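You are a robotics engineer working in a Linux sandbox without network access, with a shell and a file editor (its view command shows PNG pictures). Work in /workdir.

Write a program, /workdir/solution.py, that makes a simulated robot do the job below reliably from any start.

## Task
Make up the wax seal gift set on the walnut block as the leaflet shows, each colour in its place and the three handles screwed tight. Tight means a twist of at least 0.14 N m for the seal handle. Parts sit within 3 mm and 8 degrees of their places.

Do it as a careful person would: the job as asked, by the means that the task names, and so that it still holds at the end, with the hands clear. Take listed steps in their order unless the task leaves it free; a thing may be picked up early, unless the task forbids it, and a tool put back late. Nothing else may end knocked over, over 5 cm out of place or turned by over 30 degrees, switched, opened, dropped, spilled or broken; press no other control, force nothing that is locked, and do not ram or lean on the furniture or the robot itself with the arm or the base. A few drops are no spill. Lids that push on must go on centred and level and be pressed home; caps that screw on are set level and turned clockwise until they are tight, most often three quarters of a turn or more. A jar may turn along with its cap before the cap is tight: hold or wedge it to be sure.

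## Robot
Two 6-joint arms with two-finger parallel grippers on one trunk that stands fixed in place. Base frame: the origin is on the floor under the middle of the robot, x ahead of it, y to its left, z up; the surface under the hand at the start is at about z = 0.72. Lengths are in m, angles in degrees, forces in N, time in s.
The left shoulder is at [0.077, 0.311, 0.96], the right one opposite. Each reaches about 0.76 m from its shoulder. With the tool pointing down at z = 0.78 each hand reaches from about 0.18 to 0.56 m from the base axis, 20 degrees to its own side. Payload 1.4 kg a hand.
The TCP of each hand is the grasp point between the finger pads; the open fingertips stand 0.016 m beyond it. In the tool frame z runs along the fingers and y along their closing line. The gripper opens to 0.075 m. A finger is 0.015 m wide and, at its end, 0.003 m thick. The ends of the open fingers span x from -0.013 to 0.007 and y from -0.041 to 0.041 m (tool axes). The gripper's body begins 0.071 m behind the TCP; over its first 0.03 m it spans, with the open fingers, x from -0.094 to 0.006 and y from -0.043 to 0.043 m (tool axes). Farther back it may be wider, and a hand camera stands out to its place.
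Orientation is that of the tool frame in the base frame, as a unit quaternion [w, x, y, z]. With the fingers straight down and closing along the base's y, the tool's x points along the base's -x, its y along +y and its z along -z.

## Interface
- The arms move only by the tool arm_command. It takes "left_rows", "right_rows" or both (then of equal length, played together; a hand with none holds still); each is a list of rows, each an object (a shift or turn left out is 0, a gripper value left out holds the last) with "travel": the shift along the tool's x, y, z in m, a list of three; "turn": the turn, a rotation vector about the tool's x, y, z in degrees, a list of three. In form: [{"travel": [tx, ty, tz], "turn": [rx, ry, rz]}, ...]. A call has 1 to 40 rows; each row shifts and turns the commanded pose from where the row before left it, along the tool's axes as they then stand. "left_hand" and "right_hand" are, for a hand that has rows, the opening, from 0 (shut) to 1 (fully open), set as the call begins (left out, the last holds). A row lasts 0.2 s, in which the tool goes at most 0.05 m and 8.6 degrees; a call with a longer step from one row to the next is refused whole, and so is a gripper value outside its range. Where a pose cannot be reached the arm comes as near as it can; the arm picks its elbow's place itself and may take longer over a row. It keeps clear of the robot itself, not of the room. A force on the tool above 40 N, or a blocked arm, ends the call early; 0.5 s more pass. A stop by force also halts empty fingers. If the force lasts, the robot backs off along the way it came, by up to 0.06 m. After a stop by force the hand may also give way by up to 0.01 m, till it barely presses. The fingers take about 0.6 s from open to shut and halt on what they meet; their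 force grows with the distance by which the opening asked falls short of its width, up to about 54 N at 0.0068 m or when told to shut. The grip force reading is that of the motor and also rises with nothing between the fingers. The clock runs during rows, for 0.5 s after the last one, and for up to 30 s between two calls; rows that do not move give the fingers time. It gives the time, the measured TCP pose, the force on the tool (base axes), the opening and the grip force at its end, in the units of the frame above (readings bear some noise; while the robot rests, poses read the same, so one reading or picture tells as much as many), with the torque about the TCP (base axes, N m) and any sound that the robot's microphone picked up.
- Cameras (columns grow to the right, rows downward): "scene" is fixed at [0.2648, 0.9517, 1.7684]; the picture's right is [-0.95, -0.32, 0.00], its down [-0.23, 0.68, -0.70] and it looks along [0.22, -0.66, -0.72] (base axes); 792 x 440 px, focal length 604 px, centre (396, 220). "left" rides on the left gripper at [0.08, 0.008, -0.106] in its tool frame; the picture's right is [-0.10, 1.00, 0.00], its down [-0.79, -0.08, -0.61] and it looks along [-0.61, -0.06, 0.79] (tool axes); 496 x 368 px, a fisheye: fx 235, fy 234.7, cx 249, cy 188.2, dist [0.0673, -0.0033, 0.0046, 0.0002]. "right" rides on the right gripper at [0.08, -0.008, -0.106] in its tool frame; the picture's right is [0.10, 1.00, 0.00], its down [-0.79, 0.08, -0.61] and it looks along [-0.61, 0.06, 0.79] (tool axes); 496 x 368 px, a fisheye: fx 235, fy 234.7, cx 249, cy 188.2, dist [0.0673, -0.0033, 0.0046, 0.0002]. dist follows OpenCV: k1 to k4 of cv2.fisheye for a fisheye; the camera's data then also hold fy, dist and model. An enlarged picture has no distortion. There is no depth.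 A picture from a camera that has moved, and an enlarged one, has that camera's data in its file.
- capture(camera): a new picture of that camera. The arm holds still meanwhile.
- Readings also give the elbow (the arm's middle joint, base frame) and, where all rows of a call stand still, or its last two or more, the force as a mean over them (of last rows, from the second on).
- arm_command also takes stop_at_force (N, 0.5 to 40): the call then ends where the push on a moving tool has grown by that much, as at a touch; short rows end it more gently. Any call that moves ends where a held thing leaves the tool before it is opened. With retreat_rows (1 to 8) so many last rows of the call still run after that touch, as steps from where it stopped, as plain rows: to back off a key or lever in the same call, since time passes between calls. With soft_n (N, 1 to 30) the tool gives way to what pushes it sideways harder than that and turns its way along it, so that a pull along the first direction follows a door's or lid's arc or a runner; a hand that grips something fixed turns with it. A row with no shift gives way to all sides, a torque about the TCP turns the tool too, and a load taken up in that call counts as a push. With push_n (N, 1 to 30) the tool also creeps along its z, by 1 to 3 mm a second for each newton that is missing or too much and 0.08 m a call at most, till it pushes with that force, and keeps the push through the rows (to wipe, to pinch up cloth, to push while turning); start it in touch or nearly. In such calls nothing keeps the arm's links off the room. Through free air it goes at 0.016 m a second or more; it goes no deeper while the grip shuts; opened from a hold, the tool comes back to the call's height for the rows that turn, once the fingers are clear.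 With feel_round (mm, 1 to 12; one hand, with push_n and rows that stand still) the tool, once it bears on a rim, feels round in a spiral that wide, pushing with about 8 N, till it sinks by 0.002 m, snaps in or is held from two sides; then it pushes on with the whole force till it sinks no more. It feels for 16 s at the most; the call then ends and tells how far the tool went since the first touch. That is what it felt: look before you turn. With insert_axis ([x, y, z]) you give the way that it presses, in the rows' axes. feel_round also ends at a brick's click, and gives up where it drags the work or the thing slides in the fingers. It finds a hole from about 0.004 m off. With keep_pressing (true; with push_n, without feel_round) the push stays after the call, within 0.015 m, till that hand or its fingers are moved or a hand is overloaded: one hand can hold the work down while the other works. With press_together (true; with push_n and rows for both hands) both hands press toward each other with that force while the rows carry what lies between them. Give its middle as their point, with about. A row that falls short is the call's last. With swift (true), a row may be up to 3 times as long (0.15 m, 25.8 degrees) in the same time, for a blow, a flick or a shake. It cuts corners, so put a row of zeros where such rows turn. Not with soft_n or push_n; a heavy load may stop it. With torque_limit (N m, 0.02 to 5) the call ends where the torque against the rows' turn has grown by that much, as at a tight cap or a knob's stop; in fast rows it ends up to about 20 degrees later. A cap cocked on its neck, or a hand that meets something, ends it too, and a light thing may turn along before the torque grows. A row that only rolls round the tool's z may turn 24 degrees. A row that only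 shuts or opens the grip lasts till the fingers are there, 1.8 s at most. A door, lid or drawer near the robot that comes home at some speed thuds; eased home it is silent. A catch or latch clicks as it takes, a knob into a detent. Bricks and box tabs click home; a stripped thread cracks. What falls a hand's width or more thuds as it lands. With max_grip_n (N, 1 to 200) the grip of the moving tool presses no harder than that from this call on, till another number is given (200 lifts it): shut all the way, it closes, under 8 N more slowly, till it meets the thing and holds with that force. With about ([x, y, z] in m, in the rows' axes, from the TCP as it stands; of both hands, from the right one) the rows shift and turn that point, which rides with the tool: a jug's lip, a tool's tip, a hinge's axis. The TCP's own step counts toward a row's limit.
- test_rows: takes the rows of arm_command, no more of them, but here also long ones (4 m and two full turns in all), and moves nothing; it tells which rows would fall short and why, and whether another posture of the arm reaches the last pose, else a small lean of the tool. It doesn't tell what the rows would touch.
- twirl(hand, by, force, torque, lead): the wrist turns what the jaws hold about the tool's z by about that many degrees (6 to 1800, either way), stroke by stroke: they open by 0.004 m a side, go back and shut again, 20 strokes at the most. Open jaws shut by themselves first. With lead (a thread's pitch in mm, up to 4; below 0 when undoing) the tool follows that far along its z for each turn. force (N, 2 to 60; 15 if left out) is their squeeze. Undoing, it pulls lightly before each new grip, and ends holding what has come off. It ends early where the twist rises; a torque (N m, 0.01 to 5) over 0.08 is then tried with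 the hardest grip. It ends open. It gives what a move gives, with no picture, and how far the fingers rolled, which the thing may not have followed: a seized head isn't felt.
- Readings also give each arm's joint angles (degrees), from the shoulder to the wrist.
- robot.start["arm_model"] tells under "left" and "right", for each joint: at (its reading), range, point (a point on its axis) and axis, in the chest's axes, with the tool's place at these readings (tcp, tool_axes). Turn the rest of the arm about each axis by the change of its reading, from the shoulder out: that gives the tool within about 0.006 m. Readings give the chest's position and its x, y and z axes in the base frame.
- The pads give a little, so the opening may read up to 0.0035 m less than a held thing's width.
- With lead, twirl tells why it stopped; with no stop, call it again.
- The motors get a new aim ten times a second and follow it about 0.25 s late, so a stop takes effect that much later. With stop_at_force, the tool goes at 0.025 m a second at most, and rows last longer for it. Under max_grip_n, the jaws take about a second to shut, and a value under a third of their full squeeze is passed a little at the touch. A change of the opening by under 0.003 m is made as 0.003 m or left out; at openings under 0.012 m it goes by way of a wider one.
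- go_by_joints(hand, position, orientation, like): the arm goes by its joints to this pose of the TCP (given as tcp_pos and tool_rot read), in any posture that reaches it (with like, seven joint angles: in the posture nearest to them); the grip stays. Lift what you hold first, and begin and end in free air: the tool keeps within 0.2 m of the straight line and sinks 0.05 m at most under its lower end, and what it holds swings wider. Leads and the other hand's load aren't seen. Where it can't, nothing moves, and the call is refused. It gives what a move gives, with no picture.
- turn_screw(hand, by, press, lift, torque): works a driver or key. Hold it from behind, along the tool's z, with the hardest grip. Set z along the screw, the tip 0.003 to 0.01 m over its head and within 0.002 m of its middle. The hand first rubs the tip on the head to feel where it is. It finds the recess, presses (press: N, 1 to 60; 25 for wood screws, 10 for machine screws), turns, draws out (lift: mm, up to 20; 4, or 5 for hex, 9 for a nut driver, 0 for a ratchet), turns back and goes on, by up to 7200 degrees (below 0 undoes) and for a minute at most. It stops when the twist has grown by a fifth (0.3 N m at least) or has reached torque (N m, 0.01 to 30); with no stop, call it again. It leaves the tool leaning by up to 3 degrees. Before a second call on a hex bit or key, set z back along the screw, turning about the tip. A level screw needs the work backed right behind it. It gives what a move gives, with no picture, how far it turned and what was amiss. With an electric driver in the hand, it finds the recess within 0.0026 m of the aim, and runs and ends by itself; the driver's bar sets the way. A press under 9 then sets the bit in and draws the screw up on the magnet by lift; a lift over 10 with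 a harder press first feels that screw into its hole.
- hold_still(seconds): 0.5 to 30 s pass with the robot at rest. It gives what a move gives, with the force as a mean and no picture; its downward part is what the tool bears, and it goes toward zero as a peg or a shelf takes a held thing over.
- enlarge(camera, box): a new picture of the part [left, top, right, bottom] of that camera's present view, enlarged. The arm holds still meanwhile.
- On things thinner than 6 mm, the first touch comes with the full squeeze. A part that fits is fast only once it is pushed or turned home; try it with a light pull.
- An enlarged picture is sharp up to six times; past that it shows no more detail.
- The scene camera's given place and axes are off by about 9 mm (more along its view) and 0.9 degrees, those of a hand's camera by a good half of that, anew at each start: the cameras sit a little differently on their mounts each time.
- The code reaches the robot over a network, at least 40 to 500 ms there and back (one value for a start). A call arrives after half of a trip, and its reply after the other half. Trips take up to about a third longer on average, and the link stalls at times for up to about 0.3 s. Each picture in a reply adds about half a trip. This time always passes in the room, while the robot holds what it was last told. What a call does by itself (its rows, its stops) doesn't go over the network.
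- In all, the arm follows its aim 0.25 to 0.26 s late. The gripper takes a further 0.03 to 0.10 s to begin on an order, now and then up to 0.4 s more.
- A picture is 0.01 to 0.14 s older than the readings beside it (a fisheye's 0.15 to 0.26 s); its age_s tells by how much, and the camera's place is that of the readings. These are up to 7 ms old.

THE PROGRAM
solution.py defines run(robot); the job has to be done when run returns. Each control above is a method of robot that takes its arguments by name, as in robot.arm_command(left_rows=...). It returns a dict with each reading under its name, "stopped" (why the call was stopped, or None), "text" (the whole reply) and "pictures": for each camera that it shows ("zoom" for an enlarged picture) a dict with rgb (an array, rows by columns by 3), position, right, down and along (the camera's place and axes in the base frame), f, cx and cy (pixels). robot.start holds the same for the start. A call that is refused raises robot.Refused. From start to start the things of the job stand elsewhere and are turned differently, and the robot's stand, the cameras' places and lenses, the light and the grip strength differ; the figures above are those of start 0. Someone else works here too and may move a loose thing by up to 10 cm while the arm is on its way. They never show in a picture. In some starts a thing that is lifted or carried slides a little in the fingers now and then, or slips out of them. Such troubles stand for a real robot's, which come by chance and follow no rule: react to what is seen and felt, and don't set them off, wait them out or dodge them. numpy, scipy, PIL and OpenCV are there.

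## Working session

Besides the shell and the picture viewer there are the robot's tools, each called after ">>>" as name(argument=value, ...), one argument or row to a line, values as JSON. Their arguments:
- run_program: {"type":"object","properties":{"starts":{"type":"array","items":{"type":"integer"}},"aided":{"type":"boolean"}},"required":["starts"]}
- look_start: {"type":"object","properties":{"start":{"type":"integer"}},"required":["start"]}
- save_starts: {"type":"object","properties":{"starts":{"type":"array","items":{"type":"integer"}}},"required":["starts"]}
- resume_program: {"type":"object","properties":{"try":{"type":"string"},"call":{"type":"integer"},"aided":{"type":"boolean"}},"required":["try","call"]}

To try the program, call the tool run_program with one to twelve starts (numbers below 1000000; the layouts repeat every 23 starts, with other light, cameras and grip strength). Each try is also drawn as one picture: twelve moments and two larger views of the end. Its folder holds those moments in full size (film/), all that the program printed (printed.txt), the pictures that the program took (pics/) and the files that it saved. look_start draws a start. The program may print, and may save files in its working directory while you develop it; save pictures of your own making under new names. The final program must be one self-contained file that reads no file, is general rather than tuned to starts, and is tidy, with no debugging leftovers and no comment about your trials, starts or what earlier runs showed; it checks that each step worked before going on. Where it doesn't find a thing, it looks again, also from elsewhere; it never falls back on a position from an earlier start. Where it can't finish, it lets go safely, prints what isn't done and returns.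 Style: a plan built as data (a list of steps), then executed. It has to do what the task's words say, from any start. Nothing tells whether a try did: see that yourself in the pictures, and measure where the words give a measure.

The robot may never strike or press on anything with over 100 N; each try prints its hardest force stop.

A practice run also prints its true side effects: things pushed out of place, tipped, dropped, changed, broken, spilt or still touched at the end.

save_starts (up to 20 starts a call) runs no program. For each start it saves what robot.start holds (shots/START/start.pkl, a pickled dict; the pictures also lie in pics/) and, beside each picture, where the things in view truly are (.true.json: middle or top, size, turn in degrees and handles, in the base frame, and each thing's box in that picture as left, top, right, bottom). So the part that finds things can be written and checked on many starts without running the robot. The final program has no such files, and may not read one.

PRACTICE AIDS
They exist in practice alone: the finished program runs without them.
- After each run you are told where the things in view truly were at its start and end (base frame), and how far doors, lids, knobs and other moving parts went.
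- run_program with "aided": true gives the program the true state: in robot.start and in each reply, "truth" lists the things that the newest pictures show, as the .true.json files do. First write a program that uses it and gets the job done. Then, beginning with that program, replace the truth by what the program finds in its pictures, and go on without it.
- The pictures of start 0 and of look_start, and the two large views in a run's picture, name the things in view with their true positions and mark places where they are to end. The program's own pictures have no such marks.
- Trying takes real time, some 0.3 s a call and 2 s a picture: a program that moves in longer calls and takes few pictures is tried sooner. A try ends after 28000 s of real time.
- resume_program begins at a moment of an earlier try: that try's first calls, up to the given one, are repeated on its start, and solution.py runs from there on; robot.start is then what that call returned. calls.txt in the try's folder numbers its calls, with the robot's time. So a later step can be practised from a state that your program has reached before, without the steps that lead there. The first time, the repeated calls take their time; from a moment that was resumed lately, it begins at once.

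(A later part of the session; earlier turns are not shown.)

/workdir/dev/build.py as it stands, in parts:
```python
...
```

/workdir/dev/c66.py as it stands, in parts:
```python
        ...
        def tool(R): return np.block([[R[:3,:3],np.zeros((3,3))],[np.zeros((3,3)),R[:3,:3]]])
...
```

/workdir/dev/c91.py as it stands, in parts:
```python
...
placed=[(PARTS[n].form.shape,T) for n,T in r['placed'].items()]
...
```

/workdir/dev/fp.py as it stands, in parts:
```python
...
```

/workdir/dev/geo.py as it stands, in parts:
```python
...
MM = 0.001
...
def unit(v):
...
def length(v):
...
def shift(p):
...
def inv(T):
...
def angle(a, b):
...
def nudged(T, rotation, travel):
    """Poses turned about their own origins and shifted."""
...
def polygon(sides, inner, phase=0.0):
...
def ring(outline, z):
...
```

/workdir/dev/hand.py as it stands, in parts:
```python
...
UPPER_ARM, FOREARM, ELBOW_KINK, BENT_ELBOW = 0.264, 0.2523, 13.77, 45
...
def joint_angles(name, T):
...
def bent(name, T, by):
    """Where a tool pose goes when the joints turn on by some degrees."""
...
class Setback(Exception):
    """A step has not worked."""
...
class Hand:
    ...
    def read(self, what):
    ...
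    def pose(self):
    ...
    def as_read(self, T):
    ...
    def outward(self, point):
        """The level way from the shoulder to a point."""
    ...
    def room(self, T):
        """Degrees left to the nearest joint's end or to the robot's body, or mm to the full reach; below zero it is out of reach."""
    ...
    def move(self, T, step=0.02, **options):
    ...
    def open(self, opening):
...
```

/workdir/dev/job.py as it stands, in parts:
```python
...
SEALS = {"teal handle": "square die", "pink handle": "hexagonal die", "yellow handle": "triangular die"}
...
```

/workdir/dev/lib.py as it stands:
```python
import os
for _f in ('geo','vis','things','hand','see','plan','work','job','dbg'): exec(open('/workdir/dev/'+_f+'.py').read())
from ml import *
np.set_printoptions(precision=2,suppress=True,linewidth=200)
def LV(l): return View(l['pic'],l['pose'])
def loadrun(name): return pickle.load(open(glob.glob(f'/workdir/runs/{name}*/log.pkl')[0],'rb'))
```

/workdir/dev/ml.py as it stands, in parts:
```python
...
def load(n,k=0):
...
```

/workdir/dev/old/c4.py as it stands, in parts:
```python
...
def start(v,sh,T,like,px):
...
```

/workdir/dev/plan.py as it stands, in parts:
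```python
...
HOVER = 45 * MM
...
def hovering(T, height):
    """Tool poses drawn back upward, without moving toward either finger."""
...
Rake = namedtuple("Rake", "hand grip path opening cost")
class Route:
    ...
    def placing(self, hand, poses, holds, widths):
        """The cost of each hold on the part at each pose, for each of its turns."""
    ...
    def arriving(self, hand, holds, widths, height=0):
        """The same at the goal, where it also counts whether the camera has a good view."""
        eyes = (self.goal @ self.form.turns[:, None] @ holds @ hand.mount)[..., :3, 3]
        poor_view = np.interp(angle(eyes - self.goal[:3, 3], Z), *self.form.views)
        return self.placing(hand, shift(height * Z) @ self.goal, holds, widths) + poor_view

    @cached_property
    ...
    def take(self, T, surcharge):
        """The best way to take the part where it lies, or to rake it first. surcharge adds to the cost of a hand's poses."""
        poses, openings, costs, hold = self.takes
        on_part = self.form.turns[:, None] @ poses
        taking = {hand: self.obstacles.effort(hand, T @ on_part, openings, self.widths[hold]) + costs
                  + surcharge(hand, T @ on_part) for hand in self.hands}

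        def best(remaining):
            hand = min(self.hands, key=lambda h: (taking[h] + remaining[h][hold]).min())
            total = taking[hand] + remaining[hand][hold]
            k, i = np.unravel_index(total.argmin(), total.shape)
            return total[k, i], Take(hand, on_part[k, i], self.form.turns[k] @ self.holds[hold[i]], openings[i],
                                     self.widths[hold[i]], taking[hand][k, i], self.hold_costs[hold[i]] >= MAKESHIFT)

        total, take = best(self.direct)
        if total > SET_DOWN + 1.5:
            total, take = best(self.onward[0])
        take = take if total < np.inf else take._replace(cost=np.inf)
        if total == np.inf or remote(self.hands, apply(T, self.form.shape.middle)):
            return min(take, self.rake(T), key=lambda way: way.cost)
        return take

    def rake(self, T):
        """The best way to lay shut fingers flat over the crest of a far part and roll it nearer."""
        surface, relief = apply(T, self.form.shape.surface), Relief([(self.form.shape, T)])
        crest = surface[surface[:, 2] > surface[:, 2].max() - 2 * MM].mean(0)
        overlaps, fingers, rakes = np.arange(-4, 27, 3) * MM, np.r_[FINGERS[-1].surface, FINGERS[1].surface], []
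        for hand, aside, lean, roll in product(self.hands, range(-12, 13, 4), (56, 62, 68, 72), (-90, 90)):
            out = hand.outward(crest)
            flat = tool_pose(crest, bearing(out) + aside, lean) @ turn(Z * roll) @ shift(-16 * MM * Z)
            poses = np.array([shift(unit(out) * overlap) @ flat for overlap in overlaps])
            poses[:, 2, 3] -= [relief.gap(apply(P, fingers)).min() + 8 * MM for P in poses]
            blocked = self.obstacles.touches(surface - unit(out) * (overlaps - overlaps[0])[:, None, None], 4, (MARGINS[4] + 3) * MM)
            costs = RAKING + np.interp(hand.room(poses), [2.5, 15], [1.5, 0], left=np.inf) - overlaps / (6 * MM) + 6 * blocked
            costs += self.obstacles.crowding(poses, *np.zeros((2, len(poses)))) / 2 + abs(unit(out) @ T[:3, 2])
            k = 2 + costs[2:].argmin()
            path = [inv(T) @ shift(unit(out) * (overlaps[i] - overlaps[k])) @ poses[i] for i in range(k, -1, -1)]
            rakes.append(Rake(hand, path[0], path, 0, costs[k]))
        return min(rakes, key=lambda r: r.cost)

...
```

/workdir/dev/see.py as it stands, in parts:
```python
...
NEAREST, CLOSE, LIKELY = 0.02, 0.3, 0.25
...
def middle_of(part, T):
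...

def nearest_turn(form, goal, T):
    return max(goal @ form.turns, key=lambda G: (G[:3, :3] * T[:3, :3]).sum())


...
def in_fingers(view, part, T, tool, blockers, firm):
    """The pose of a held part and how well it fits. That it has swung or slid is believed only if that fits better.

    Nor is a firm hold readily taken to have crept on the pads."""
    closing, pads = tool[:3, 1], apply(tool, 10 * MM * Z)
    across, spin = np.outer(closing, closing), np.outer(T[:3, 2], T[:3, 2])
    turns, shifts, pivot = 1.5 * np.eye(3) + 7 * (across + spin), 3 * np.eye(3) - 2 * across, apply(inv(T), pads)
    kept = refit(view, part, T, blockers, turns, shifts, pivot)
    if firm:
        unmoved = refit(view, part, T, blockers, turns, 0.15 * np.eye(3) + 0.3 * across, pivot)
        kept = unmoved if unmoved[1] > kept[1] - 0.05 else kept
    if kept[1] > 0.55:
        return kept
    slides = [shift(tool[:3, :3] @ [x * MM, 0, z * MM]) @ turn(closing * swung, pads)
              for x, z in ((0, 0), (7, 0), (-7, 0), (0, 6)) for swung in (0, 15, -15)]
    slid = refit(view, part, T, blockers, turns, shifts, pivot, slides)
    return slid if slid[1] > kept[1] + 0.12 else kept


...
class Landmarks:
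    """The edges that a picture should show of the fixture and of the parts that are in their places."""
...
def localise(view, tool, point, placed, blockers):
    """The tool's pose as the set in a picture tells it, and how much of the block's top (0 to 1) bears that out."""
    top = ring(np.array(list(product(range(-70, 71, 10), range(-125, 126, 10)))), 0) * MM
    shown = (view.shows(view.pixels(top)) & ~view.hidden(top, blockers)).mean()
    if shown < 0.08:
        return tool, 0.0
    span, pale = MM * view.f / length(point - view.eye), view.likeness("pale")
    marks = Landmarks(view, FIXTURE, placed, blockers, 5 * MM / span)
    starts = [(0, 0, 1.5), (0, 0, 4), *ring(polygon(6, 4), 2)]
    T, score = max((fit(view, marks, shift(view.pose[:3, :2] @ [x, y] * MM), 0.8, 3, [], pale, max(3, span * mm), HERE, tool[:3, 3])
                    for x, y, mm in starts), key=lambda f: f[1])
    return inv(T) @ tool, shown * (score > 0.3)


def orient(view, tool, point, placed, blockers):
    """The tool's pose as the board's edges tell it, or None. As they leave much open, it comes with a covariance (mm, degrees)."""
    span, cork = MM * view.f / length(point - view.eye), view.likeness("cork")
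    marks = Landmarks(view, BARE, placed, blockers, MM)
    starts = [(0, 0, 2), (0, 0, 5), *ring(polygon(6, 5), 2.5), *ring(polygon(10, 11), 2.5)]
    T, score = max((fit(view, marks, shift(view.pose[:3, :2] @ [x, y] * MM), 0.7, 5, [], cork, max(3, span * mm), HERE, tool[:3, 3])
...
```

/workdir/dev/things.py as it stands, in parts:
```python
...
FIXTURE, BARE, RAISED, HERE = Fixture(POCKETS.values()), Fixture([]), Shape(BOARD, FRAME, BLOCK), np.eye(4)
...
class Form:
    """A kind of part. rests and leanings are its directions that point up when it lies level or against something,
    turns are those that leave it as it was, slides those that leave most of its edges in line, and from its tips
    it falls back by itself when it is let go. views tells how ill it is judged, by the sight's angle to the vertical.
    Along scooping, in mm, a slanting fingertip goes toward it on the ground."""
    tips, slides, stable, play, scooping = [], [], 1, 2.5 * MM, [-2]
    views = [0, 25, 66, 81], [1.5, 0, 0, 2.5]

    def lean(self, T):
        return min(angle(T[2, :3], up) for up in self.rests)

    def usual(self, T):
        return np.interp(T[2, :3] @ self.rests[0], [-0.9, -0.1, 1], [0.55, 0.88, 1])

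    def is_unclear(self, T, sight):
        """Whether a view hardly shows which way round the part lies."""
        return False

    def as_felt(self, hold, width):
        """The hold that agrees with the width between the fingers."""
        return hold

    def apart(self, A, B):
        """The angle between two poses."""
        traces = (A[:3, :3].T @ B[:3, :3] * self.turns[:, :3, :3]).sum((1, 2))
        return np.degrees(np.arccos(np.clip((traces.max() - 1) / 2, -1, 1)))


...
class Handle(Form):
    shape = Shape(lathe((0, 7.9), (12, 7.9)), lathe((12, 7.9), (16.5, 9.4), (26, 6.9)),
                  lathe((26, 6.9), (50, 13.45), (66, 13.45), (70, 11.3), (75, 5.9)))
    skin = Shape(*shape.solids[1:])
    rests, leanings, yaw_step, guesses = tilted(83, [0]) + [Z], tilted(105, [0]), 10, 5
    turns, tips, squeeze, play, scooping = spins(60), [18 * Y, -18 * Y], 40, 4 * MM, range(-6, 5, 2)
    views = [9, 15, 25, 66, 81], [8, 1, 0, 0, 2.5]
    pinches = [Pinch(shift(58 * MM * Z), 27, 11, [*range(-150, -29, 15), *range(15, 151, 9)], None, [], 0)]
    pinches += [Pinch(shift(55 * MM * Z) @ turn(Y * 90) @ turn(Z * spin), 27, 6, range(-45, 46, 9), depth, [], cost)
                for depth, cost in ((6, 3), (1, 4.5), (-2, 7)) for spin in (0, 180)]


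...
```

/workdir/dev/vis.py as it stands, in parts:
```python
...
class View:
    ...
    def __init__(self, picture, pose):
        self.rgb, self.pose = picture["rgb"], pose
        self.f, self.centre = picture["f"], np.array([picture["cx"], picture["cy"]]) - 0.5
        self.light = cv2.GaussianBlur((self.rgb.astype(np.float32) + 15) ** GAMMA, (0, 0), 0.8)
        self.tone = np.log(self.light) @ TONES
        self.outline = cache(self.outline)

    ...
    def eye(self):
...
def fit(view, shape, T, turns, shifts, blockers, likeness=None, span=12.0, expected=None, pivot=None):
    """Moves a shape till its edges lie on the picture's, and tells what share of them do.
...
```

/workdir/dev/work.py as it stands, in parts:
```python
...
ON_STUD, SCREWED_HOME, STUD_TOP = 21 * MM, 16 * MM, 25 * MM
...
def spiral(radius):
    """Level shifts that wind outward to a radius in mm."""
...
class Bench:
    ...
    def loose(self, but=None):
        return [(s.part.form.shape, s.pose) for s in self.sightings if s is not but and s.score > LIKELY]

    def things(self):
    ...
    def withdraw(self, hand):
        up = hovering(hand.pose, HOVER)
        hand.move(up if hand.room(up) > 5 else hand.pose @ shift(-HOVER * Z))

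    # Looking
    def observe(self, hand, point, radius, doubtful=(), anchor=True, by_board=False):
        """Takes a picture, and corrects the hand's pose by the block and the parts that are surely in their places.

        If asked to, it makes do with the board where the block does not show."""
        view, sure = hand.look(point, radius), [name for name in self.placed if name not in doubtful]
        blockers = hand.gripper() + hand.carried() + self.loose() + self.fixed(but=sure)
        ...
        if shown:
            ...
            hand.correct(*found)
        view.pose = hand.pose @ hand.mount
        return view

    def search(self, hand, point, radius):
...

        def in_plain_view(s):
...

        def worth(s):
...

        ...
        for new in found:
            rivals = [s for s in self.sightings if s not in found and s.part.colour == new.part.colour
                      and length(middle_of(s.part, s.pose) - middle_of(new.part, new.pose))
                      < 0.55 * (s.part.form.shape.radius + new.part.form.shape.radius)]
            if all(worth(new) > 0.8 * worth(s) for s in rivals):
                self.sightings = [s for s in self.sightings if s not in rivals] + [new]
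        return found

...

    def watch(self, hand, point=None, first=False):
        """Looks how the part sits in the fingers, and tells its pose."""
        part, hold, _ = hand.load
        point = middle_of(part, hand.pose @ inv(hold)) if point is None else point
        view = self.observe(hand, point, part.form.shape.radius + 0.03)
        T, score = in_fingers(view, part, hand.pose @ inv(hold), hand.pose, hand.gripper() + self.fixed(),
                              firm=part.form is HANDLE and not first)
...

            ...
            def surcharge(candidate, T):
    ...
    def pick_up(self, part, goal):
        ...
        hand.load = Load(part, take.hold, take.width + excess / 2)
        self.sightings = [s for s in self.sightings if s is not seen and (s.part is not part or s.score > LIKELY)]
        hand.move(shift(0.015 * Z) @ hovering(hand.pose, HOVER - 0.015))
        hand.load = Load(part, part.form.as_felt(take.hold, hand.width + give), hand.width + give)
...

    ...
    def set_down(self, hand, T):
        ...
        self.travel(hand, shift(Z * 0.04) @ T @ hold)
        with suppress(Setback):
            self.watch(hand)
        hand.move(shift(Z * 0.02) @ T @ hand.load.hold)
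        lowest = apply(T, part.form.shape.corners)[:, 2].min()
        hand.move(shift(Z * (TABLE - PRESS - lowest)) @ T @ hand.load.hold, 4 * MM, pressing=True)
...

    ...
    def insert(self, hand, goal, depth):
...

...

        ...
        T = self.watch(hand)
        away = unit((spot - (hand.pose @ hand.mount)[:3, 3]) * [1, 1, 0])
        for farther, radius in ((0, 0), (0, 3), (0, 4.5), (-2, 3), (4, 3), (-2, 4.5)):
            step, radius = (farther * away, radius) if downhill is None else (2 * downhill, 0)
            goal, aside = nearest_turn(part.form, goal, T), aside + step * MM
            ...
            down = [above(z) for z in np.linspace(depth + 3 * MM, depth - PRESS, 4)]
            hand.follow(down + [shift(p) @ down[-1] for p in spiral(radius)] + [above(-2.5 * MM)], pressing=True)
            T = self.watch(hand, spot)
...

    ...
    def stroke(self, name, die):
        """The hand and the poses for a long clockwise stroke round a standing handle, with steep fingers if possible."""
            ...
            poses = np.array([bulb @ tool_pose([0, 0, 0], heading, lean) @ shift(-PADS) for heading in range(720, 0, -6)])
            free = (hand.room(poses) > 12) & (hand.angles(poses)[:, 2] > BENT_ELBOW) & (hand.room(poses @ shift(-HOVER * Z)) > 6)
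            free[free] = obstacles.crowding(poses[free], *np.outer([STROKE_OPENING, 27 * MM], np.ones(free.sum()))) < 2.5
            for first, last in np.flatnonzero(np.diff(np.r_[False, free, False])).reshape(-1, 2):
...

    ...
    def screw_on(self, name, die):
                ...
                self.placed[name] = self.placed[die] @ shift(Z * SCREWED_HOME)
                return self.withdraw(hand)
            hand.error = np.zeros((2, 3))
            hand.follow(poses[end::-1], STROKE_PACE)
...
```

```bash
cd /workdir/dev; cat > c95.py <<'E'
from ov import *
import sys,re
rows=[]
for run in sys.argv[1:]:
  for d in sorted(glob.glob('/workdir/runs/%03d_start*'%int(run))):
    L=pickle.load(open(d+'/log.pkl','rb')); V={v['call']:v for v in L['views']}; k=0
    for l in open(d+'/trace.txt'):
        if ' put True' in l: k=0
        if ' pressed ' in l:
            c=int(l.split()[0]); v=V.get(c+1)
            if not v or not v['load']: continue
            n=[float(x) for x in re.findall(r'-?\d+\.?\d*',l.split('pressed')[1])]; p,r=np.array(n[:3])*MM,np.array(n[3:6]); h=v['hand']; R=v['reading']
            foot=inv(v['load'][1]); q=joint_angles(h,R); dq=q-joint_angles(h,nudged(R,-r,-p))
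            J=np.array([(bent(h,R,e*.1)@foot-R@foot)[:3,3]*10/MM for e in np.eye(6)]).T
            rows.append(dict(name=v['load'][0],k=k,q=q,dq=dq,J=J,d=J@dq,F=n[6:9],lean=angle(R[:3,2],-Z),out=unit(R[:3,2]*[1,1,0]))); k+=1
pickle.dump(rows,open('/tmp/press.pkl','wb'))
R=[r for r in rows if r['d'][2]>4.5 and r['q'][2]>45]; print(len(rows),len(R))
for kind in ('stick','light','die','handle'):
  for first in (1,0):
    S=[r for r in R if kind in r['name'] and (r['k']==0)==first]
    if len(S)<3: continue
    dq=np.array([r['dq']/r['d'][2] for r in S]); Jz=np.array([r['J'][2]/(r['J'][2]**2).sum() for r in S])
    print(kind,first,len(S),'c',(dq*Jz).sum(0)/((Jz*Jz).sum(0)+1e-9),'Jz',np.mean([abs(r['J'][2]) for r in S],0),'outward drift %.1f +- %.1f'%(np.mean([r['d']@r['out'] for r in S]),np.std([r['d']@r['out'] for r in S])),'xy',np.mean([r['d'] for r in S],0),np.std([r['d'] for r in S],0))
for c4,c5 in product((1,2,3,4,6,9,13),(1,3,6,12)):
    C=np.array([1,1,1,c4,c5,c5]); out=[]
    for kind in ('stick','die','handle'):
        e=[]
        for r in R:
            if kind in r['name']:
                m=r['J']@(C*r['J'][2]); e.append((r['d']-m*r['d'][2]/m[2])[:2])
        out.append('%s %.2f'%(kind,np.sqrt(np.mean(np.square(e))*2)))
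    print(c4,c5,*out)
print('none',*['%s %.2f'%(kind,np.sqrt(np.mean([length(r['d'][:2])**2 for r in R if kind in r['name']]))) for kind in ('stick','die','handle')])
E
OMP_NUM_THREADS=1 python3 c95.py 39 40 41 43
```

```text
487 119
stick 1 5 c [  0.     1.14   1.34 -17.72   2.24   6.27] Jz [0.   8.82 5.   1.03 0.61 0.06] outward drift -0.1 +- 1.2 xy [-0.02  0.47  5.87] [1.37 0.86 1.2 ]
stick 0 11 c [  0.     1.17   0.89 -15.18   3.37  29.95] Jz [0.   8.33 4.61 0.68 0.23 0.02] outward drift 0.2 +- 1.9 xy [ 0.23 -0.03  6.16] [1.95 0.58 1.27]
die 1 16 c [  0.     1.44   1.34 -12.13  15.29   4.34] Jz [0.   9.8  6.01 2.12 0.33 0.02] outward drift -0.4 +- 1.5 xy [-0.63 -0.09  6.75] [1.41 1.06 0.51]
die 0 19 c [ 0.    1.35  1.4  -8.52 35.81 63.13] Jz [ 0.   10.15  6.26  2.39  0.27  0.02] outward drift 0.6 +- 2.4 xy [-0.27  1.1   7.01] [2.04 1.58 0.81]
handle 1 31 c [  0.     0.63   0.66   5.51   8.22 -71.18] Jz [0.   9.67 6.06 2.34 1.17 0.03] outward drift 3.4 +- 1.1 xy [2.1  2.17 5.73] [1.51 1.87 0.49]
handle 0 35 c [  0.     0.02   1.03   9.3   14.61 -69.13] Jz [0.   9.45 5.94 2.42 1.28 0.04] outward drift 5.2 +- 1.2 xy [3.25 3.78 6.46] [2.33 2.07 0.57]
1 1 stick 4.44 die 4.77 handle 3.13
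1 3 stick 4.43 die 4.73 handle 2.90
1 6 stick 4.43 die 4.69 handle 2.67
1 12 stick 4.47 die 4.61 handle 2.54
2 1 stick 4.58 die 5.02 handle 3.11
2 3 stick 4.57 die 4.98 handle 2.86
2 6 stick 4.56 die 4.93 handle 2.60
2 12 stick 4.60 die 4.86 handle 2.41
3 1 stick 4.72 die 5.25 handle 3.10
3 3 stick 4.71 die 5.22 handle 2.84
3 6 stick 4.70 die 5.17 handle 2.56
3 12 stick 4.73 die 5.10 handle 2.32
4 1 stick 4.86 die 5.47 handle 3.11
4 3 stick 4.85 die 5.44 handle 2.84
4 6 stick 4.84 die 5.39 handle 2.54
4 12 stick 4.86 die 5.32 handle 2.25
6 1 stick 5.14 die 5.89 handle 3.15
6 3 stick 5.12 die 5.85 handle 2.88
6 6 stick 5.11 die 5.81 handle 2.56
6 12 stick 5.12 die 5.74 handle 2.19
9 1 stick 5.54 die 6.44 handle 3.28
9 3 stick 5.53 die 6.41 handle 2.99
9 6 stick 5.51 die 6.37 handle 2.65
9 12 stick 5.51 die 6.30 handle 2.20
13 1 stick 6.06 die 7.07 handle 3.49
13 3 stick 6.04 die 7.05 handle 3.20
13 6 stick 6.02 die 7.01 handle 2.85
13 12 stick 6.01 die 6.94 handle 2.35
none stick 1.94 die 2.44 handle 5.03
```

```bash
cd /workdir/dev; cat > c96.py <<'E'
from ov import *
rows=pickle.load(open('/tmp/press.pkl','rb'))
H=[r for r in rows if 'handle' in r['name']]
print(len(H),'leans',np.histogram([r['lean'] for r in H if r['k']==0],[0,25,35,45,55,65,80])[0],'first-try misses',np.histogram([r['lean'] for r in H if r['k']==0 and r['d'][2]>4.3],[0,25,35,45,55,65,80])[0])
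for k in (0,1):
  for lo,hi in ((0,40),(40,55),(55,65),(65,90)):
    S=[r for r in H if r['d'][2]>4.3 and lo<r['lean']<=hi and (r['k']>0)==k]
    if S: 
        o=np.array([[r['d']@r['out'],r['d']@np.cross(Z,r['out'])*np.sign(r['q'][4]),r['d'][2]] for r in S]); print(k,lo,hi,len(S),o.mean(0),o.std(0))
for kind in ('die','stick'):
  for lo,hi in ((0,15),(15,30),(30,45),(45,90)):
    S=[r for r in rows if kind in r['name'] and r['d'][2]>4.3 and lo<r['lean']<=hi and r['k']>0]
    if S: 
        o=np.array([[r['d']@r['out'],r['d']@np.cross(Z,r['out']),r['d'][2]] for r in S]); print(kind,lo,hi,len(S),o.mean(0),o.std(0))
E
python3 c96.py
```

```text
165 leans [ 0  0  1 50 41  7] first-try misses [ 0  0  0 12 16  5]
0 40 55 12 [ 3.57 -0.99  5.67] [1.22 1.38 0.43]
0 55 65 16 [ 2.84 -0.38  5.52] [0.95 0.92 0.57]
0 65 90 6 [ 3.94 -1.18  6.06] [1.17 0.73 0.44]
1 40 55 3 [ 4.74 -1.05  5.94] [1.12 0.39 0.07]
1 55 65 18 [ 5.1  -1.85  6.25] [1.34 1.6  0.71]
1 65 90 15 [ 5.4  -2.39  6.68] [1.04 1.04 0.55]
die 15 30 1 [-1.4  -0.24  7.21] [0. 0. 0.]
die 30 45 12 [0.81 0.92 7.3 ] [2.88 1.01 0.87]
die 45 90 6 [0.45 1.33 6.4 ] [0.91 0.63 0.18]
stick 0 15 1 [ 0.48 -0.13  5.3 ] [0. 0. 0.]
stick 15 30 10 [0.3  0.05 6.61] [2.02 0.85 1.27]
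stick 30 45 3 [0.43 0.98 4.46] [0.94 0.53 0.04]
```

```bash
cd /workdir/dev; python3 fp.py 42 22 700 800 6 260
```

```text
231 231 22
```

View /tmp/m.png

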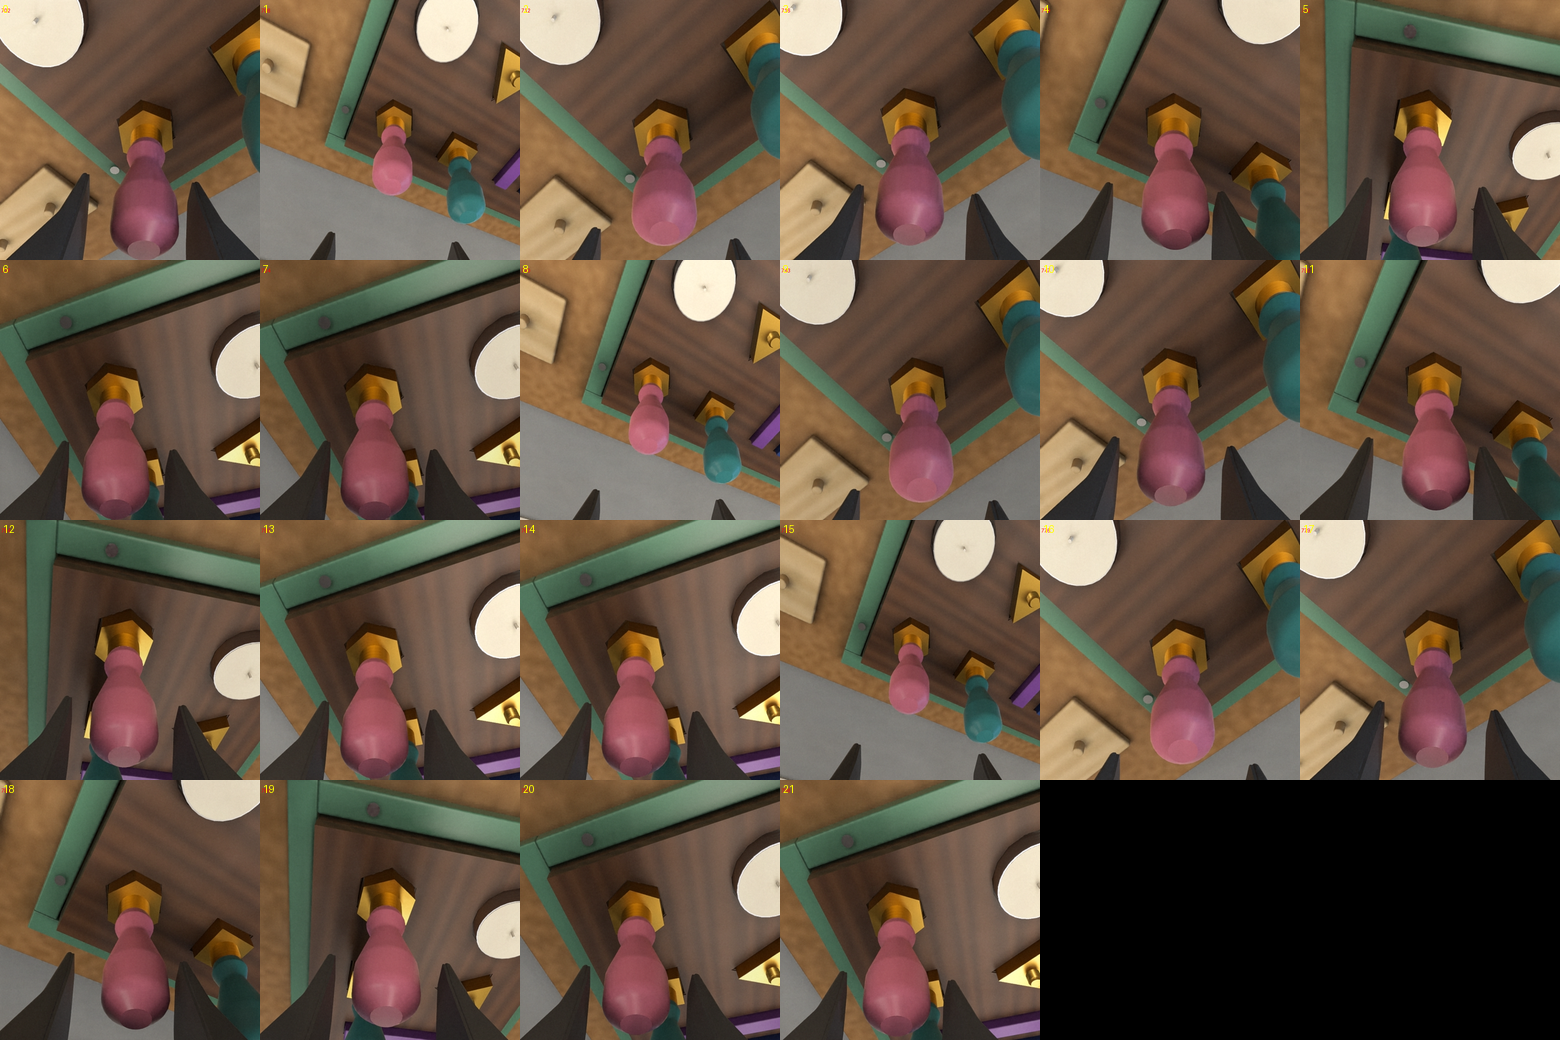

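```bash
cd /workdir/dev; python3 fp.py 42 22 512 583 5 310
```

```text
231 231 15
```

View /tmp/m.png

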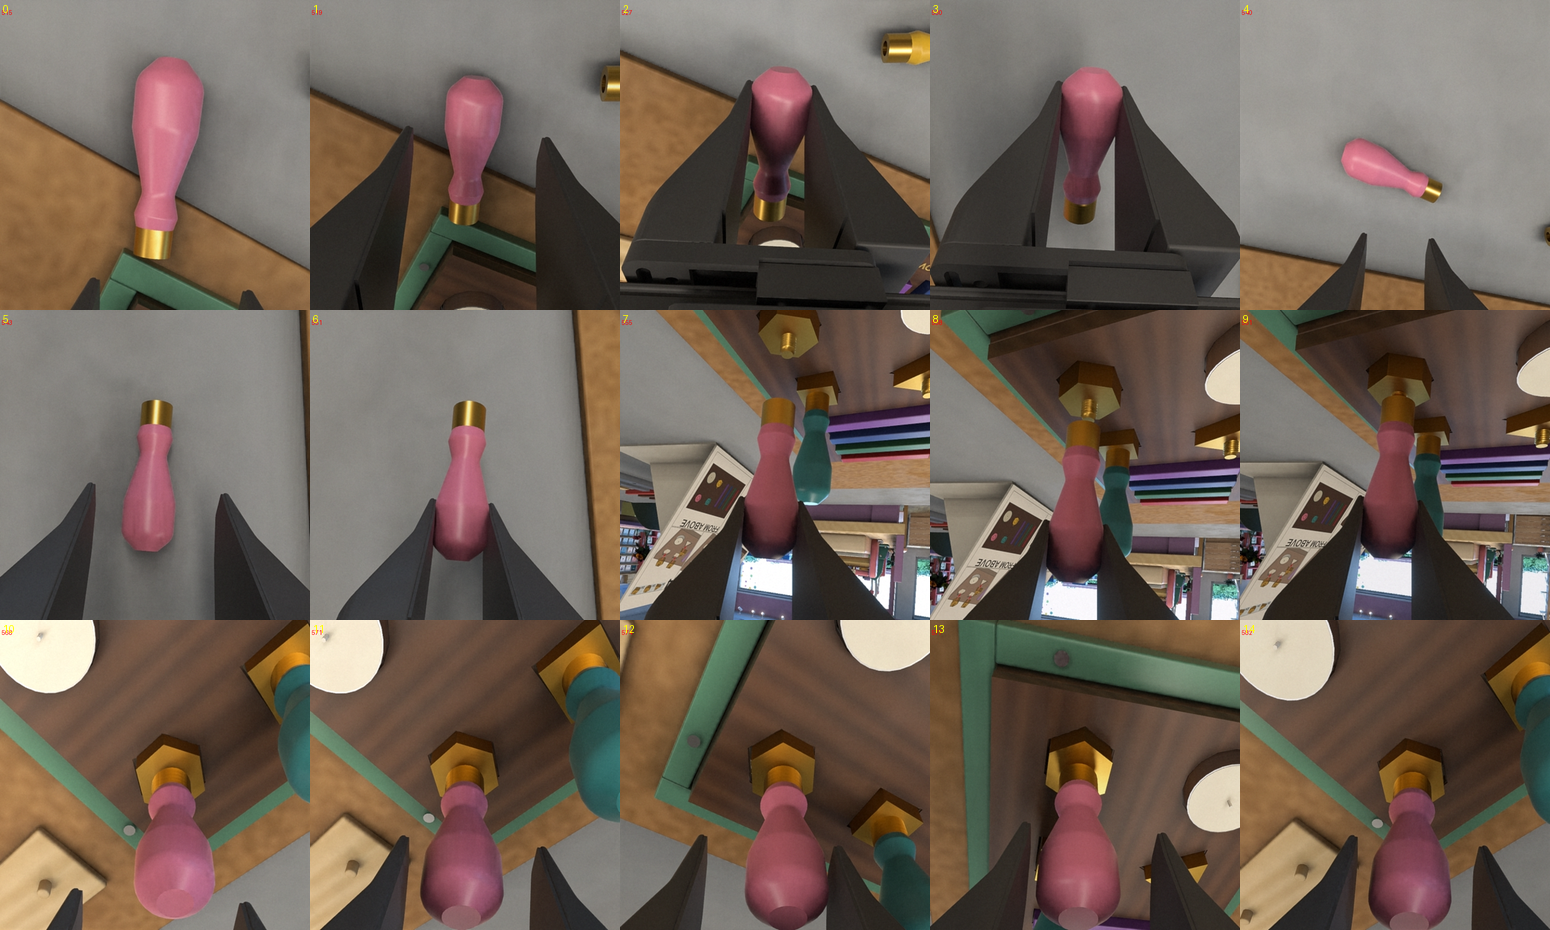

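```bash
cd /workdir/dev; python3 fp.py 42 22 583 703 5 310
```

```text
231 231 9
```

View /tmp/m.png

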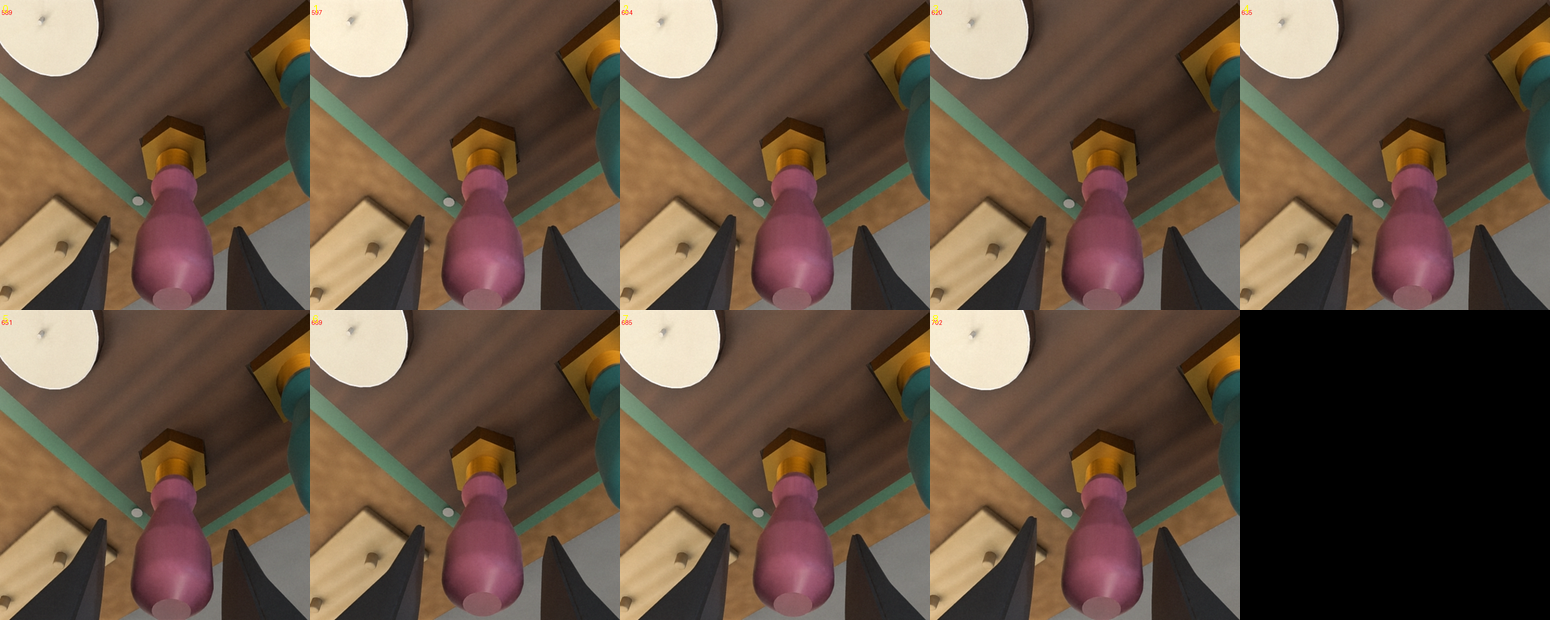

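```bash
cd /workdir/dev; python3 - <<'E'
import re
def sub(f,a,b):
    s=open(f).read(); assert s.count(a)==1,(f,a,s.count(a)); open(f,'w').write(s.replace(a,b))
# wider search for the block
sub('see.py','''    marks = Landmarks(view, FIXTURE, placed, blockers, 5 * MM / span)
    starts = [(0, 0, 1.5), (0, 0, 4), *ring(polygon(6, 4), 2)]
    T, score = max((fit(view, marks, shift(view.pose[:3, :2] @ [x, y] * MM), 0.8, 3, [], pale, max(3, span * mm), HERE, tool[:3, 3])
                    for x, y, mm in starts), key=lambda f: f[1])
    return inv(T) @ tool, shown * (score > 0.3)
''','''    marks = Landmarks(view, FIXTURE, placed, blockers, 5 * MM / span)

    def best_from(*starts):
        return max((fit(view, marks, shift(view.pose[:3, :2] @ [x, y] * MM), 0.8, 3, [], pale, max(3, span * mm), HERE, tool[:3, 3])
                    for x, y, mm in starts), key=lambda f: f[1])

    T, score = best_from((0, 0, 1.5), (0, 0, 4), *ring(polygon(6, 4), 2))
    if score < 0.36:
        farther = best_from(*ring(polygon(9, 9), 2), *ring(polygon(15, 15), 2))
        T, score = farther if farther[1] > score + 0.05 else (T, score)
    return inv(T) @ tool, shown * (score > 0.3)
''')
sub('see.py','unmoved[1] > kept[1] - 0.05','unmoved[1] > kept[1] - 0.09')
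sub('see.py','''def nearest_turn(form, goal, T):''','''def rivals(a, b):
    """Whether two sightings are accounts of the same thing."""
    reach = 0.55 * (a.part.form.shape.radius + b.part.form.shape.radius)
    return a.part.colour == b.part.colour and length(middle_of(a.part, a.pose) - middle_of(b.part, b.pose)) < reach


def nearest_turn(form, goal, T):''')
sub('work.py','''            rivals = [s for s in self.sightings if s not in found and s.part.colour == new.part.colour
                      and length(middle_of(s.part, s.pose) - middle_of(new.part, new.pose))
                      < 0.55 * (s.part.form.shape.radius + new.part.form.shape.radius)]
            if all(worth(new) > 0.8 * worth(s) for s in rivals):
                self.sightings = [s for s in self.sightings if s not in rivals] + [new]
''','''            older = [s for s in self.sightings if s not in found and rivals(s, new)]
            if all(worth(new) > 0.8 * worth(s) for s in older):
                self.sightings = [s for s in self.sightings if s not in older] + [new]
''')
sub('work.py','''        return [(s.part.form.shape, s.pose) for s in self.sightings if s is not but and s.score > LIKELY]
''','''        others = [s for s in self.sightings if not (but and s.part is but.part and rivals(s, but))]
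        return [(s.part.form.shape, s.pose) for s in others if s.score > LIKELY]
''')
sub('work.py','''        self.sightings = [s for s in self.sightings if s is not seen and (s.part is not part or s.score > LIKELY)]
''','''        self.sightings = [s for s in self.sightings if s.part is not part or (s.score > LIKELY and not rivals(s, seen))]
''')
# withdrawing
sub('work.py','''        up = hovering(hand.pose, HOVER)
        hand.move(up if hand.room(up) > 5 else hand.pose @ shift(-HOVER * Z))
''','''        """Draws a hand back from a thing: upward, or else along its fingers, if that leaves the elbow better bent."""
        up, back = hovering(hand.pose, HOVER), hand.pose @ shift(-HOVER * Z)
        elbows = [joint_angles(hand.name, hand.as_read(T))[2] for T in (up, back)]
        hand.move(up if hand.room(up) > 5 and elbows[0] > min(elbows[1] - 2, BENT_ELBOW - 7) else back)
''')
sub('work.py','''                return self.withdraw(hand)
''','''                with suppress(Setback):
                    self.withdraw(hand)
                return
''')
sub('work.py','''            free = (hand.room(poses) > 12) & (hand.angles(poses)[:, 2] > BENT_ELBOW) & (hand.room(poses @ shift(-HOVER * Z)) > 6)
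''','''            back = poses @ shift(-HOVER * Z)
            elbow = np.minimum(hand.angles(poses)[:, 2] - 10, hand.angles(back)[:, 2] - 3)
            free = (hand.room(poses) > 12) & (hand.room(back) > 6) & (elbow > BENT_ELBOW)
''')
# the block has to show while inserting
sub('work.py','''        view.pose = hand.pose @ hand.mount
        return view
''','''        view.pose, view.shows_block = hand.pose @ hand.mount, shown > 0
        return view
''')
sub('vis.py','''        self.rgb, self.pose = picture["rgb"], pose
''','''        self.rgb, self.pose, self.shows_block = picture["rgb"], pose, False
''')
sub('work.py','''    def watch(self, hand, point=None, first=False):
        """Looks how the part sits in the fingers, and tells its pose."""
        part, hold, _ = hand.load
        point = middle_of(part, hand.pose @ inv(hold)) if point is None else point
        view = self.observe(hand, point, part.form.shape.radius + 0.03)
''','''    def watch(self, hand, spot=None, first=False):
        """Looks how the part sits in the fingers, and tells its pose. Over a spot of the block, the block has to show too."""
        part, hold, _ = hand.load
        view = self.observe(hand, middle_of(part, hand.pose @ inv(hold)) if spot is None else spot, part.form.shape.radius + 0.03)
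        if spot is not None and not view.shows_block:
            raise Setback(f"the block does not show under the {part.name}")
''')
# skid
sub('work.py','''        away = unit((spot - (hand.pose @ hand.mount)[:3, 3]) * [1, 1, 0])
''','''        away = unit((spot - (hand.pose @ hand.mount)[:3, 3]) * [1, 1, 0])
        skid = part.form.skid * unit(2 * unit(hand.pose[:3, 2] * [1, 1, 0]) + unit(hand.outward(spot)))
''')
sub('work.py','[shift(p) @ down[-1] for p in spiral(radius)]','[shift(p - skid) @ down[-1] for p in spiral(radius)]')
sub('things.py','''    Along scooping, in mm, a slanting fingertip goes toward it on the ground."""
    tips, slides, stable, play, scooping = [], [], 1, 2.5 * MM, [-2]''','''    Along scooping, in mm, a slanting fingertip goes toward it on the ground. Pressed on a rim, it skids away from
    the wrist, which gives way."""
    tips, slides, stable, play, scooping, skid = [], [], 1, 2.5 * MM, [-2], 0''')
sub('things.py','''    views = [9, 15, 25, 66, 81], [8, 1, 0, 0, 2.5]
''','''    views, skid = ([9, 15, 25, 66, 81], [8, 1, 0, 0, 2.5]), 5 * MM
''')
# strain at the goal
sub('plan.py','''        """The same at the goal, where it also counts whether the camera has a good view."""
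        eyes = (self.goal @ self.form.turns[:, None] @ holds @ hand.mount)[..., :3, 3]
        poor_view = np.interp(angle(eyes - self.goal[:3, 3], Z), *self.form.views)
        return self.placing(hand, shift(height * Z) @ self.goal, holds, widths) + poor_view
''','''        """The same at the goal. There a poor view counts too, and so does a stretched arm, which is hard to aim."""
        tools = self.goal @ self.form.turns[:, None] @ holds
        poor_view = np.interp(angle((tools @ hand.mount)[..., :3, 3] - self.goal[:3, 3], Z), *self.form.views)
        angles = hand.angles(tools)
        stretched = np.interp(angles[..., 2] - 0.15 * abs(angles[..., 4]), [32, 48], [6, 0])
        return self.placing(hand, shift(height * Z) @ self.goal, holds, widths) + poor_view + stretched
''')
# rakes get the surcharge as well
sub('plan.py','min(take, self.rake(T), key','min(take, self.rake(T, surcharge), key')
sub('plan.py','def rake(self, T):','def rake(self, T, surcharge):')
sub('plan.py','''            rakes.append(Rake(hand, path[0], path, 0, costs[k]))''','''            rakes.append(Rake(hand, path[0], path, 0, costs[k] + surcharge(hand, poses[k])))''')
E
grep -n "def alike" -A6 geo.py; OMP_NUM_THREADS=1 python3 c91.py | grep localise
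cat > c97.py <<'E'
from ov import *
import sys
S=pickle.load(open('/workdir/shots/0/start.pkl','rb'))
class R: start=S
src=open('old/v041/work.py').read(); G=dict(globals()); exec(src,G)
for run in sys.argv[1:]:
  for d in sorted(glob.glob('/workdir/runs/%03d_start*'%int(run))):
    M={m['step']:m for m in pickle.load(open(d+'/log.pkl','rb'))['marks']}; out=[]
    for step,(name,die) in zip((13,14,15),SEALS.items()):
      if step not in M: continue
      for B in (G['Bench'],Bench):
        b=B(R); m=M[step]
        for h,x in zip(b.hands,m['hands']): h.__dict__.update(x)
        b.placed=dict(m['placed']); b.placed[name]=b.placed[die]@shift(Z*ON_STUD)
        try: h,P=b.stroke(name,die); out.append('%s%d/%d e%d'%(h.name[0],len(P)*6,angle(P[0][:3,2],-Z)+.5,h.angles(P)[:,2].min()))
        except Exception as e: out.append('NONE')
      out.append('|')
    print(d.split('/')[-1],*out)
E
OMP_NUM_THREADS=1 python3 c97.py 39 40 41 43
```

```text
83:def alike(T, other, mm, degrees):
84-    """Which poses are near another one."""
85-    trace = (T[..., :3, :3] * other[:3, :3]).sum((-1, -2))
86-    return (length(T[..., :3, 3] - other[:3, 3]) < mm * MM) & (trace > 1 + 2 * np.cos(np.radians(degrees)))
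87-
88-
89-def polygon(sides, inner, phase=0.0):
  localise 0.5794871794871795 [-5.15 -3.97 -0.51]
  localise 0.4666666666666667 [-13.98 -10.16  -0.13]
  localise 0.0 [ -2.69 -15.     0.97]
039_start101 l108/40 e47 l96/40 e55 | r114/40 e53 r102/40 e60 | l150/30 e45 l138/35 e56 |Traceback (most recent call last):
  File "/workdir/dev/c97.py", line 14, in <module>
    b.placed=dict(m['placed']); b.placed[name]=b.placed[die]@shift(Z*ON_STUD)
                                               ~~~~~~~~^^^^^
KeyError: 'square die'
```

```bash
cd /workdir/dev; sed -i "s/if step not in M: continue/if step not in M or die not in M[step]['placed']: continue/" c97.py; OMP_NUM_THREADS=1 python3 c97.py 39 40 41 43
```

```text
039_start101 l108/40 e47 l96/40 e55 | r114/40 e53 r102/40 e60 | l150/30 e45 l138/35 e56 |
039_start104
039_start105 r126/40 e48 r114/40 e57 | r150/40 e46 r138/40 e56 | r156/10 e45 r156/25 e55 |
039_start106 l108/40 e47 l96/40 e55 | l78/40 e45 l84/45 e55 | l150/25 e47 l150/40 e55 |
039_start108 l90/40 e46 l72/40 e57 | r96/45 e45 r72/45 e59 | l138/30 e45 l132/40 e56 |
039_start111 l90/40 e45 l72/40 e55 | r84/40 e48 r66/40 e55 | l144/40 e45 l132/40 e55 |
039_start112 r114/40 e52 r102/40 e60 | r138/35 e47 r126/35 e55 | r150/15 e45 r144/25 e55 |
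039_start113 r156/15 e45 r150/30 e55 | r156/10 e55 r156/10 e55 | r150/10 e76 r150/10 e76 |
039_start93 r126/40 e47 r114/40 e55 | r150/40 e45 r138/40 e55 | r156/15 e47 r150/25 e55 |
039_start94 l120/40 e48 l108/40 e56 | r132/40 e45 r114/40 e60 | l150/15 e47 l150/30 e57 |
040_start103 l108/40 e47 l90/40 e56 | l84/40 e45 l84/45 e56 | l150/25 e47 l150/40 e56 |
040_start104 l120/40 e47 l108/40 e56 | r126/40 e47 r114/40 e56 | l156/15 e45 l150/30 e56 |
040_start108 l90/40 e46 l72/40 e57 | r96/45 e45 r72/45 e59 | l144/40 e46 l132/40 e56 |
040_start113 r156/15 e45 r150/30 e55 | r156/10 e54 r156/15 e57 | r150/10 e76 r150/10 e76 |
040_start81 l120/40 e48 l108/40 e56 | r126/40 e47 r114/40 e56 | l156/15 e46 l150/30 e57 |
040_start85 l90/40 e45 l72/40 e56 | r96/45 e46 r96/50 e55 | l144/40 e45 l132/40 e55 |
040_start86 l126/40 e47 l114/40 e56 | r126/40 e51 r114/40 e59 | l156/10 e48 l150/20 e55 |
040_start90 r156/15 e45 r150/30 e55 | r156/10 e54 r156/15 e58 | r150/10 e76 r150/10 e76 |
040_start98 r126/40 e48 r114/40 e57 | r144/30 e45 r138/40 e57 | r150/10 e47 r150/20 e55 |
040_start99 r138/40 e48 r126/40 e57 | r150/30 e48 r144/40 e57 | r156/10 e58 r156/10 e58 |
041_start115 l120/40 e45 l102/40 e55 | r138/40 e46 r126/40 e55 | l156/25 e46 l144/30 e55 |
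041_start118 l138/40 e45 l126/40 e55 | r108/40 e48 r96/40 e55 | l150/10 e56 l156/10 e56 |
041_start119 r144/25 e45 r144/40 e56 | r150/15 e46 r150/30 e56 | r156/10 e69 r156/10 e69 |
041_start120 r150/25 e45 r144/35 e57 | r156/10 e47 r156/25 e56 | r156/10 e72 r156/10 e72 |
041_start123 r126/35 e45 r114/40 e59 | r150/35 e47 r138/35 e55 | r156/10 e50 r156/20 e55 |
041_start125 l150/30 e46 l138/35 e57 | l102/35 e47 l96/40 e61 | l156/10 e68 l156/10 e68 |
041_start130 l150/30 e46 l138/35 e57 | r114/40 e48 l102/40 e55 | l156/10 e68 l156/10 e68 |
041_start131 l96/40 e45 l96/45 e55 | r72/40 e47 r72/45 e58 | l150/40 e45 l138/40 e55 |
041_start133 l126/40 e48 l114/40 e57 | r126/40 e48 r114/40 e57 | l156/10 e49 l156/20 e55 |
041_start134 l84/40 e48 l66/40 e56 | r84/40 e49 r66/40 e55 | l138/35 e47 l126/35 e55 |
043_start147 l108/40 e47 l96/40 e55 | r120/40 e45 r102/40 e60 |
043_start160 r150/30 e46 r144/35 e55 | r156/10 e49 r156/20 e55 |
043_start170 l108/40 e46 l108/45 e55 | r120/40 e46 r108/40 e55 |
043_start22 r150/30 e45 r144/40 e58 | r150/10 e48 r150/20 e55 |
```

```bash
cd /workdir/dev; sed -i 's/elbow = np.minimum(hand.angles(poses)\[:, 2\] - 10, hand.angles(back)\[:, 2\] - 3)/elbow = np.minimum(hand.angles(poses)[:, 2] - 2, hand.angles(back)[:, 2] - 8)/' work.py; OMP_NUM_THREADS=1 python3 c97.py 40 43; OMP_NUM_THREADS=1 timeout 500 python3 c62.py 2>&1 | tail -5
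```

```text
040_start103 l108/40 e47 l96/40 e54 | l84/40 e45 l72/40 e51 | l150/25 e47 l138/30 e57 |
040_start104 l120/40 e47 l108/40 e56 | r126/40 e47 r114/40 e56 | l156/15 e45 l150/35 e58 |
040_start108 l90/40 e46 l84/40 e51 | r96/45 e45 r72/40 e48 | l144/40 e46 l132/40 e56 |
040_start113 r156/15 e45 r144/30 e60 | r156/10 e54 r156/20 e60 | r150/10 e76 r150/10 e76 |
040_start81 l120/40 e48 l108/40 e56 | r126/40 e47 r114/40 e56 | l156/15 e46 l150/35 e59 |
040_start85 l90/40 e45 l84/40 e50 | r96/45 e46 r72/40 e49 | l144/40 e45 l132/40 e55 |
040_start86 l126/40 e47 l120/40 e52 | r126/40 e51 r120/40 e53 | l156/10 e48 l156/30 e58 |
040_start90 r156/15 e45 r144/30 e59 | r156/10 e54 r156/20 e60 | r150/10 e76 r150/10 e76 |
040_start98 r126/40 e48 r114/40 e57 | r144/30 e45 r138/40 e57 | r150/10 e47 r150/25 e58 |
040_start99 r138/40 e48 r126/40 e57 | r150/30 e48 r138/35 e58 | r156/10 e58 r150/15 e61 |
043_start147 l108/40 e47 l96/40 e55 | r120/40 e45 r114/40 e53 |
043_start160 r150/30 e46 r144/40 e58 | r156/10 e49 r150/25 e59 |
043_start170 l108/40 e46 l96/40 e54 | r120/40 e46 r114/40 e54 |
043_start22 r150/30 e45 r144/40 e58 | r150/10 e48 r156/30 e59 |
20
the teal handle stays out of reach
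68
```

```bash
cd /workdir/dev; python3 - <<'E'
def sub(f,a,b):
    s=open(f).read(); assert s.count(a)==1,(f,a,s.count(a)); open(f,'w').write(s.replace(a,b))
sub('work.py','''            elbow = np.minimum(hand.angles(poses)[:, 2] - 2, hand.angles(back)[:, 2] - 8)
            free = (hand.room(poses) > 12) & (hand.room(back) > 6) & (elbow > BENT_ELBOW)
''','''            elbow = np.minimum(hand.angles(poses), hand.angles(back))[:, 2]
            free = (hand.room(poses) > 12) & (hand.room(back) > 6) & (elbow > BENT_ELBOW + 3)
''')
E
OMP_NUM_THREADS=1 python3 c97.py 43; python3 build.py limit=12
```

```text
043_start147 l108/40 e47 l96/40 e55 | r120/40 e45 r114/40 e53 |
043_start160 r150/30 e46 r144/35 e55 | r156/10 e49 r156/20 e55 |
043_start170 l108/40 e46 l96/40 e54 | r120/40 e46 r114/40 e54 |
043_start22 r150/30 e45 r144/35 e54 | r150/10 e48 r156/20 e54 |
```

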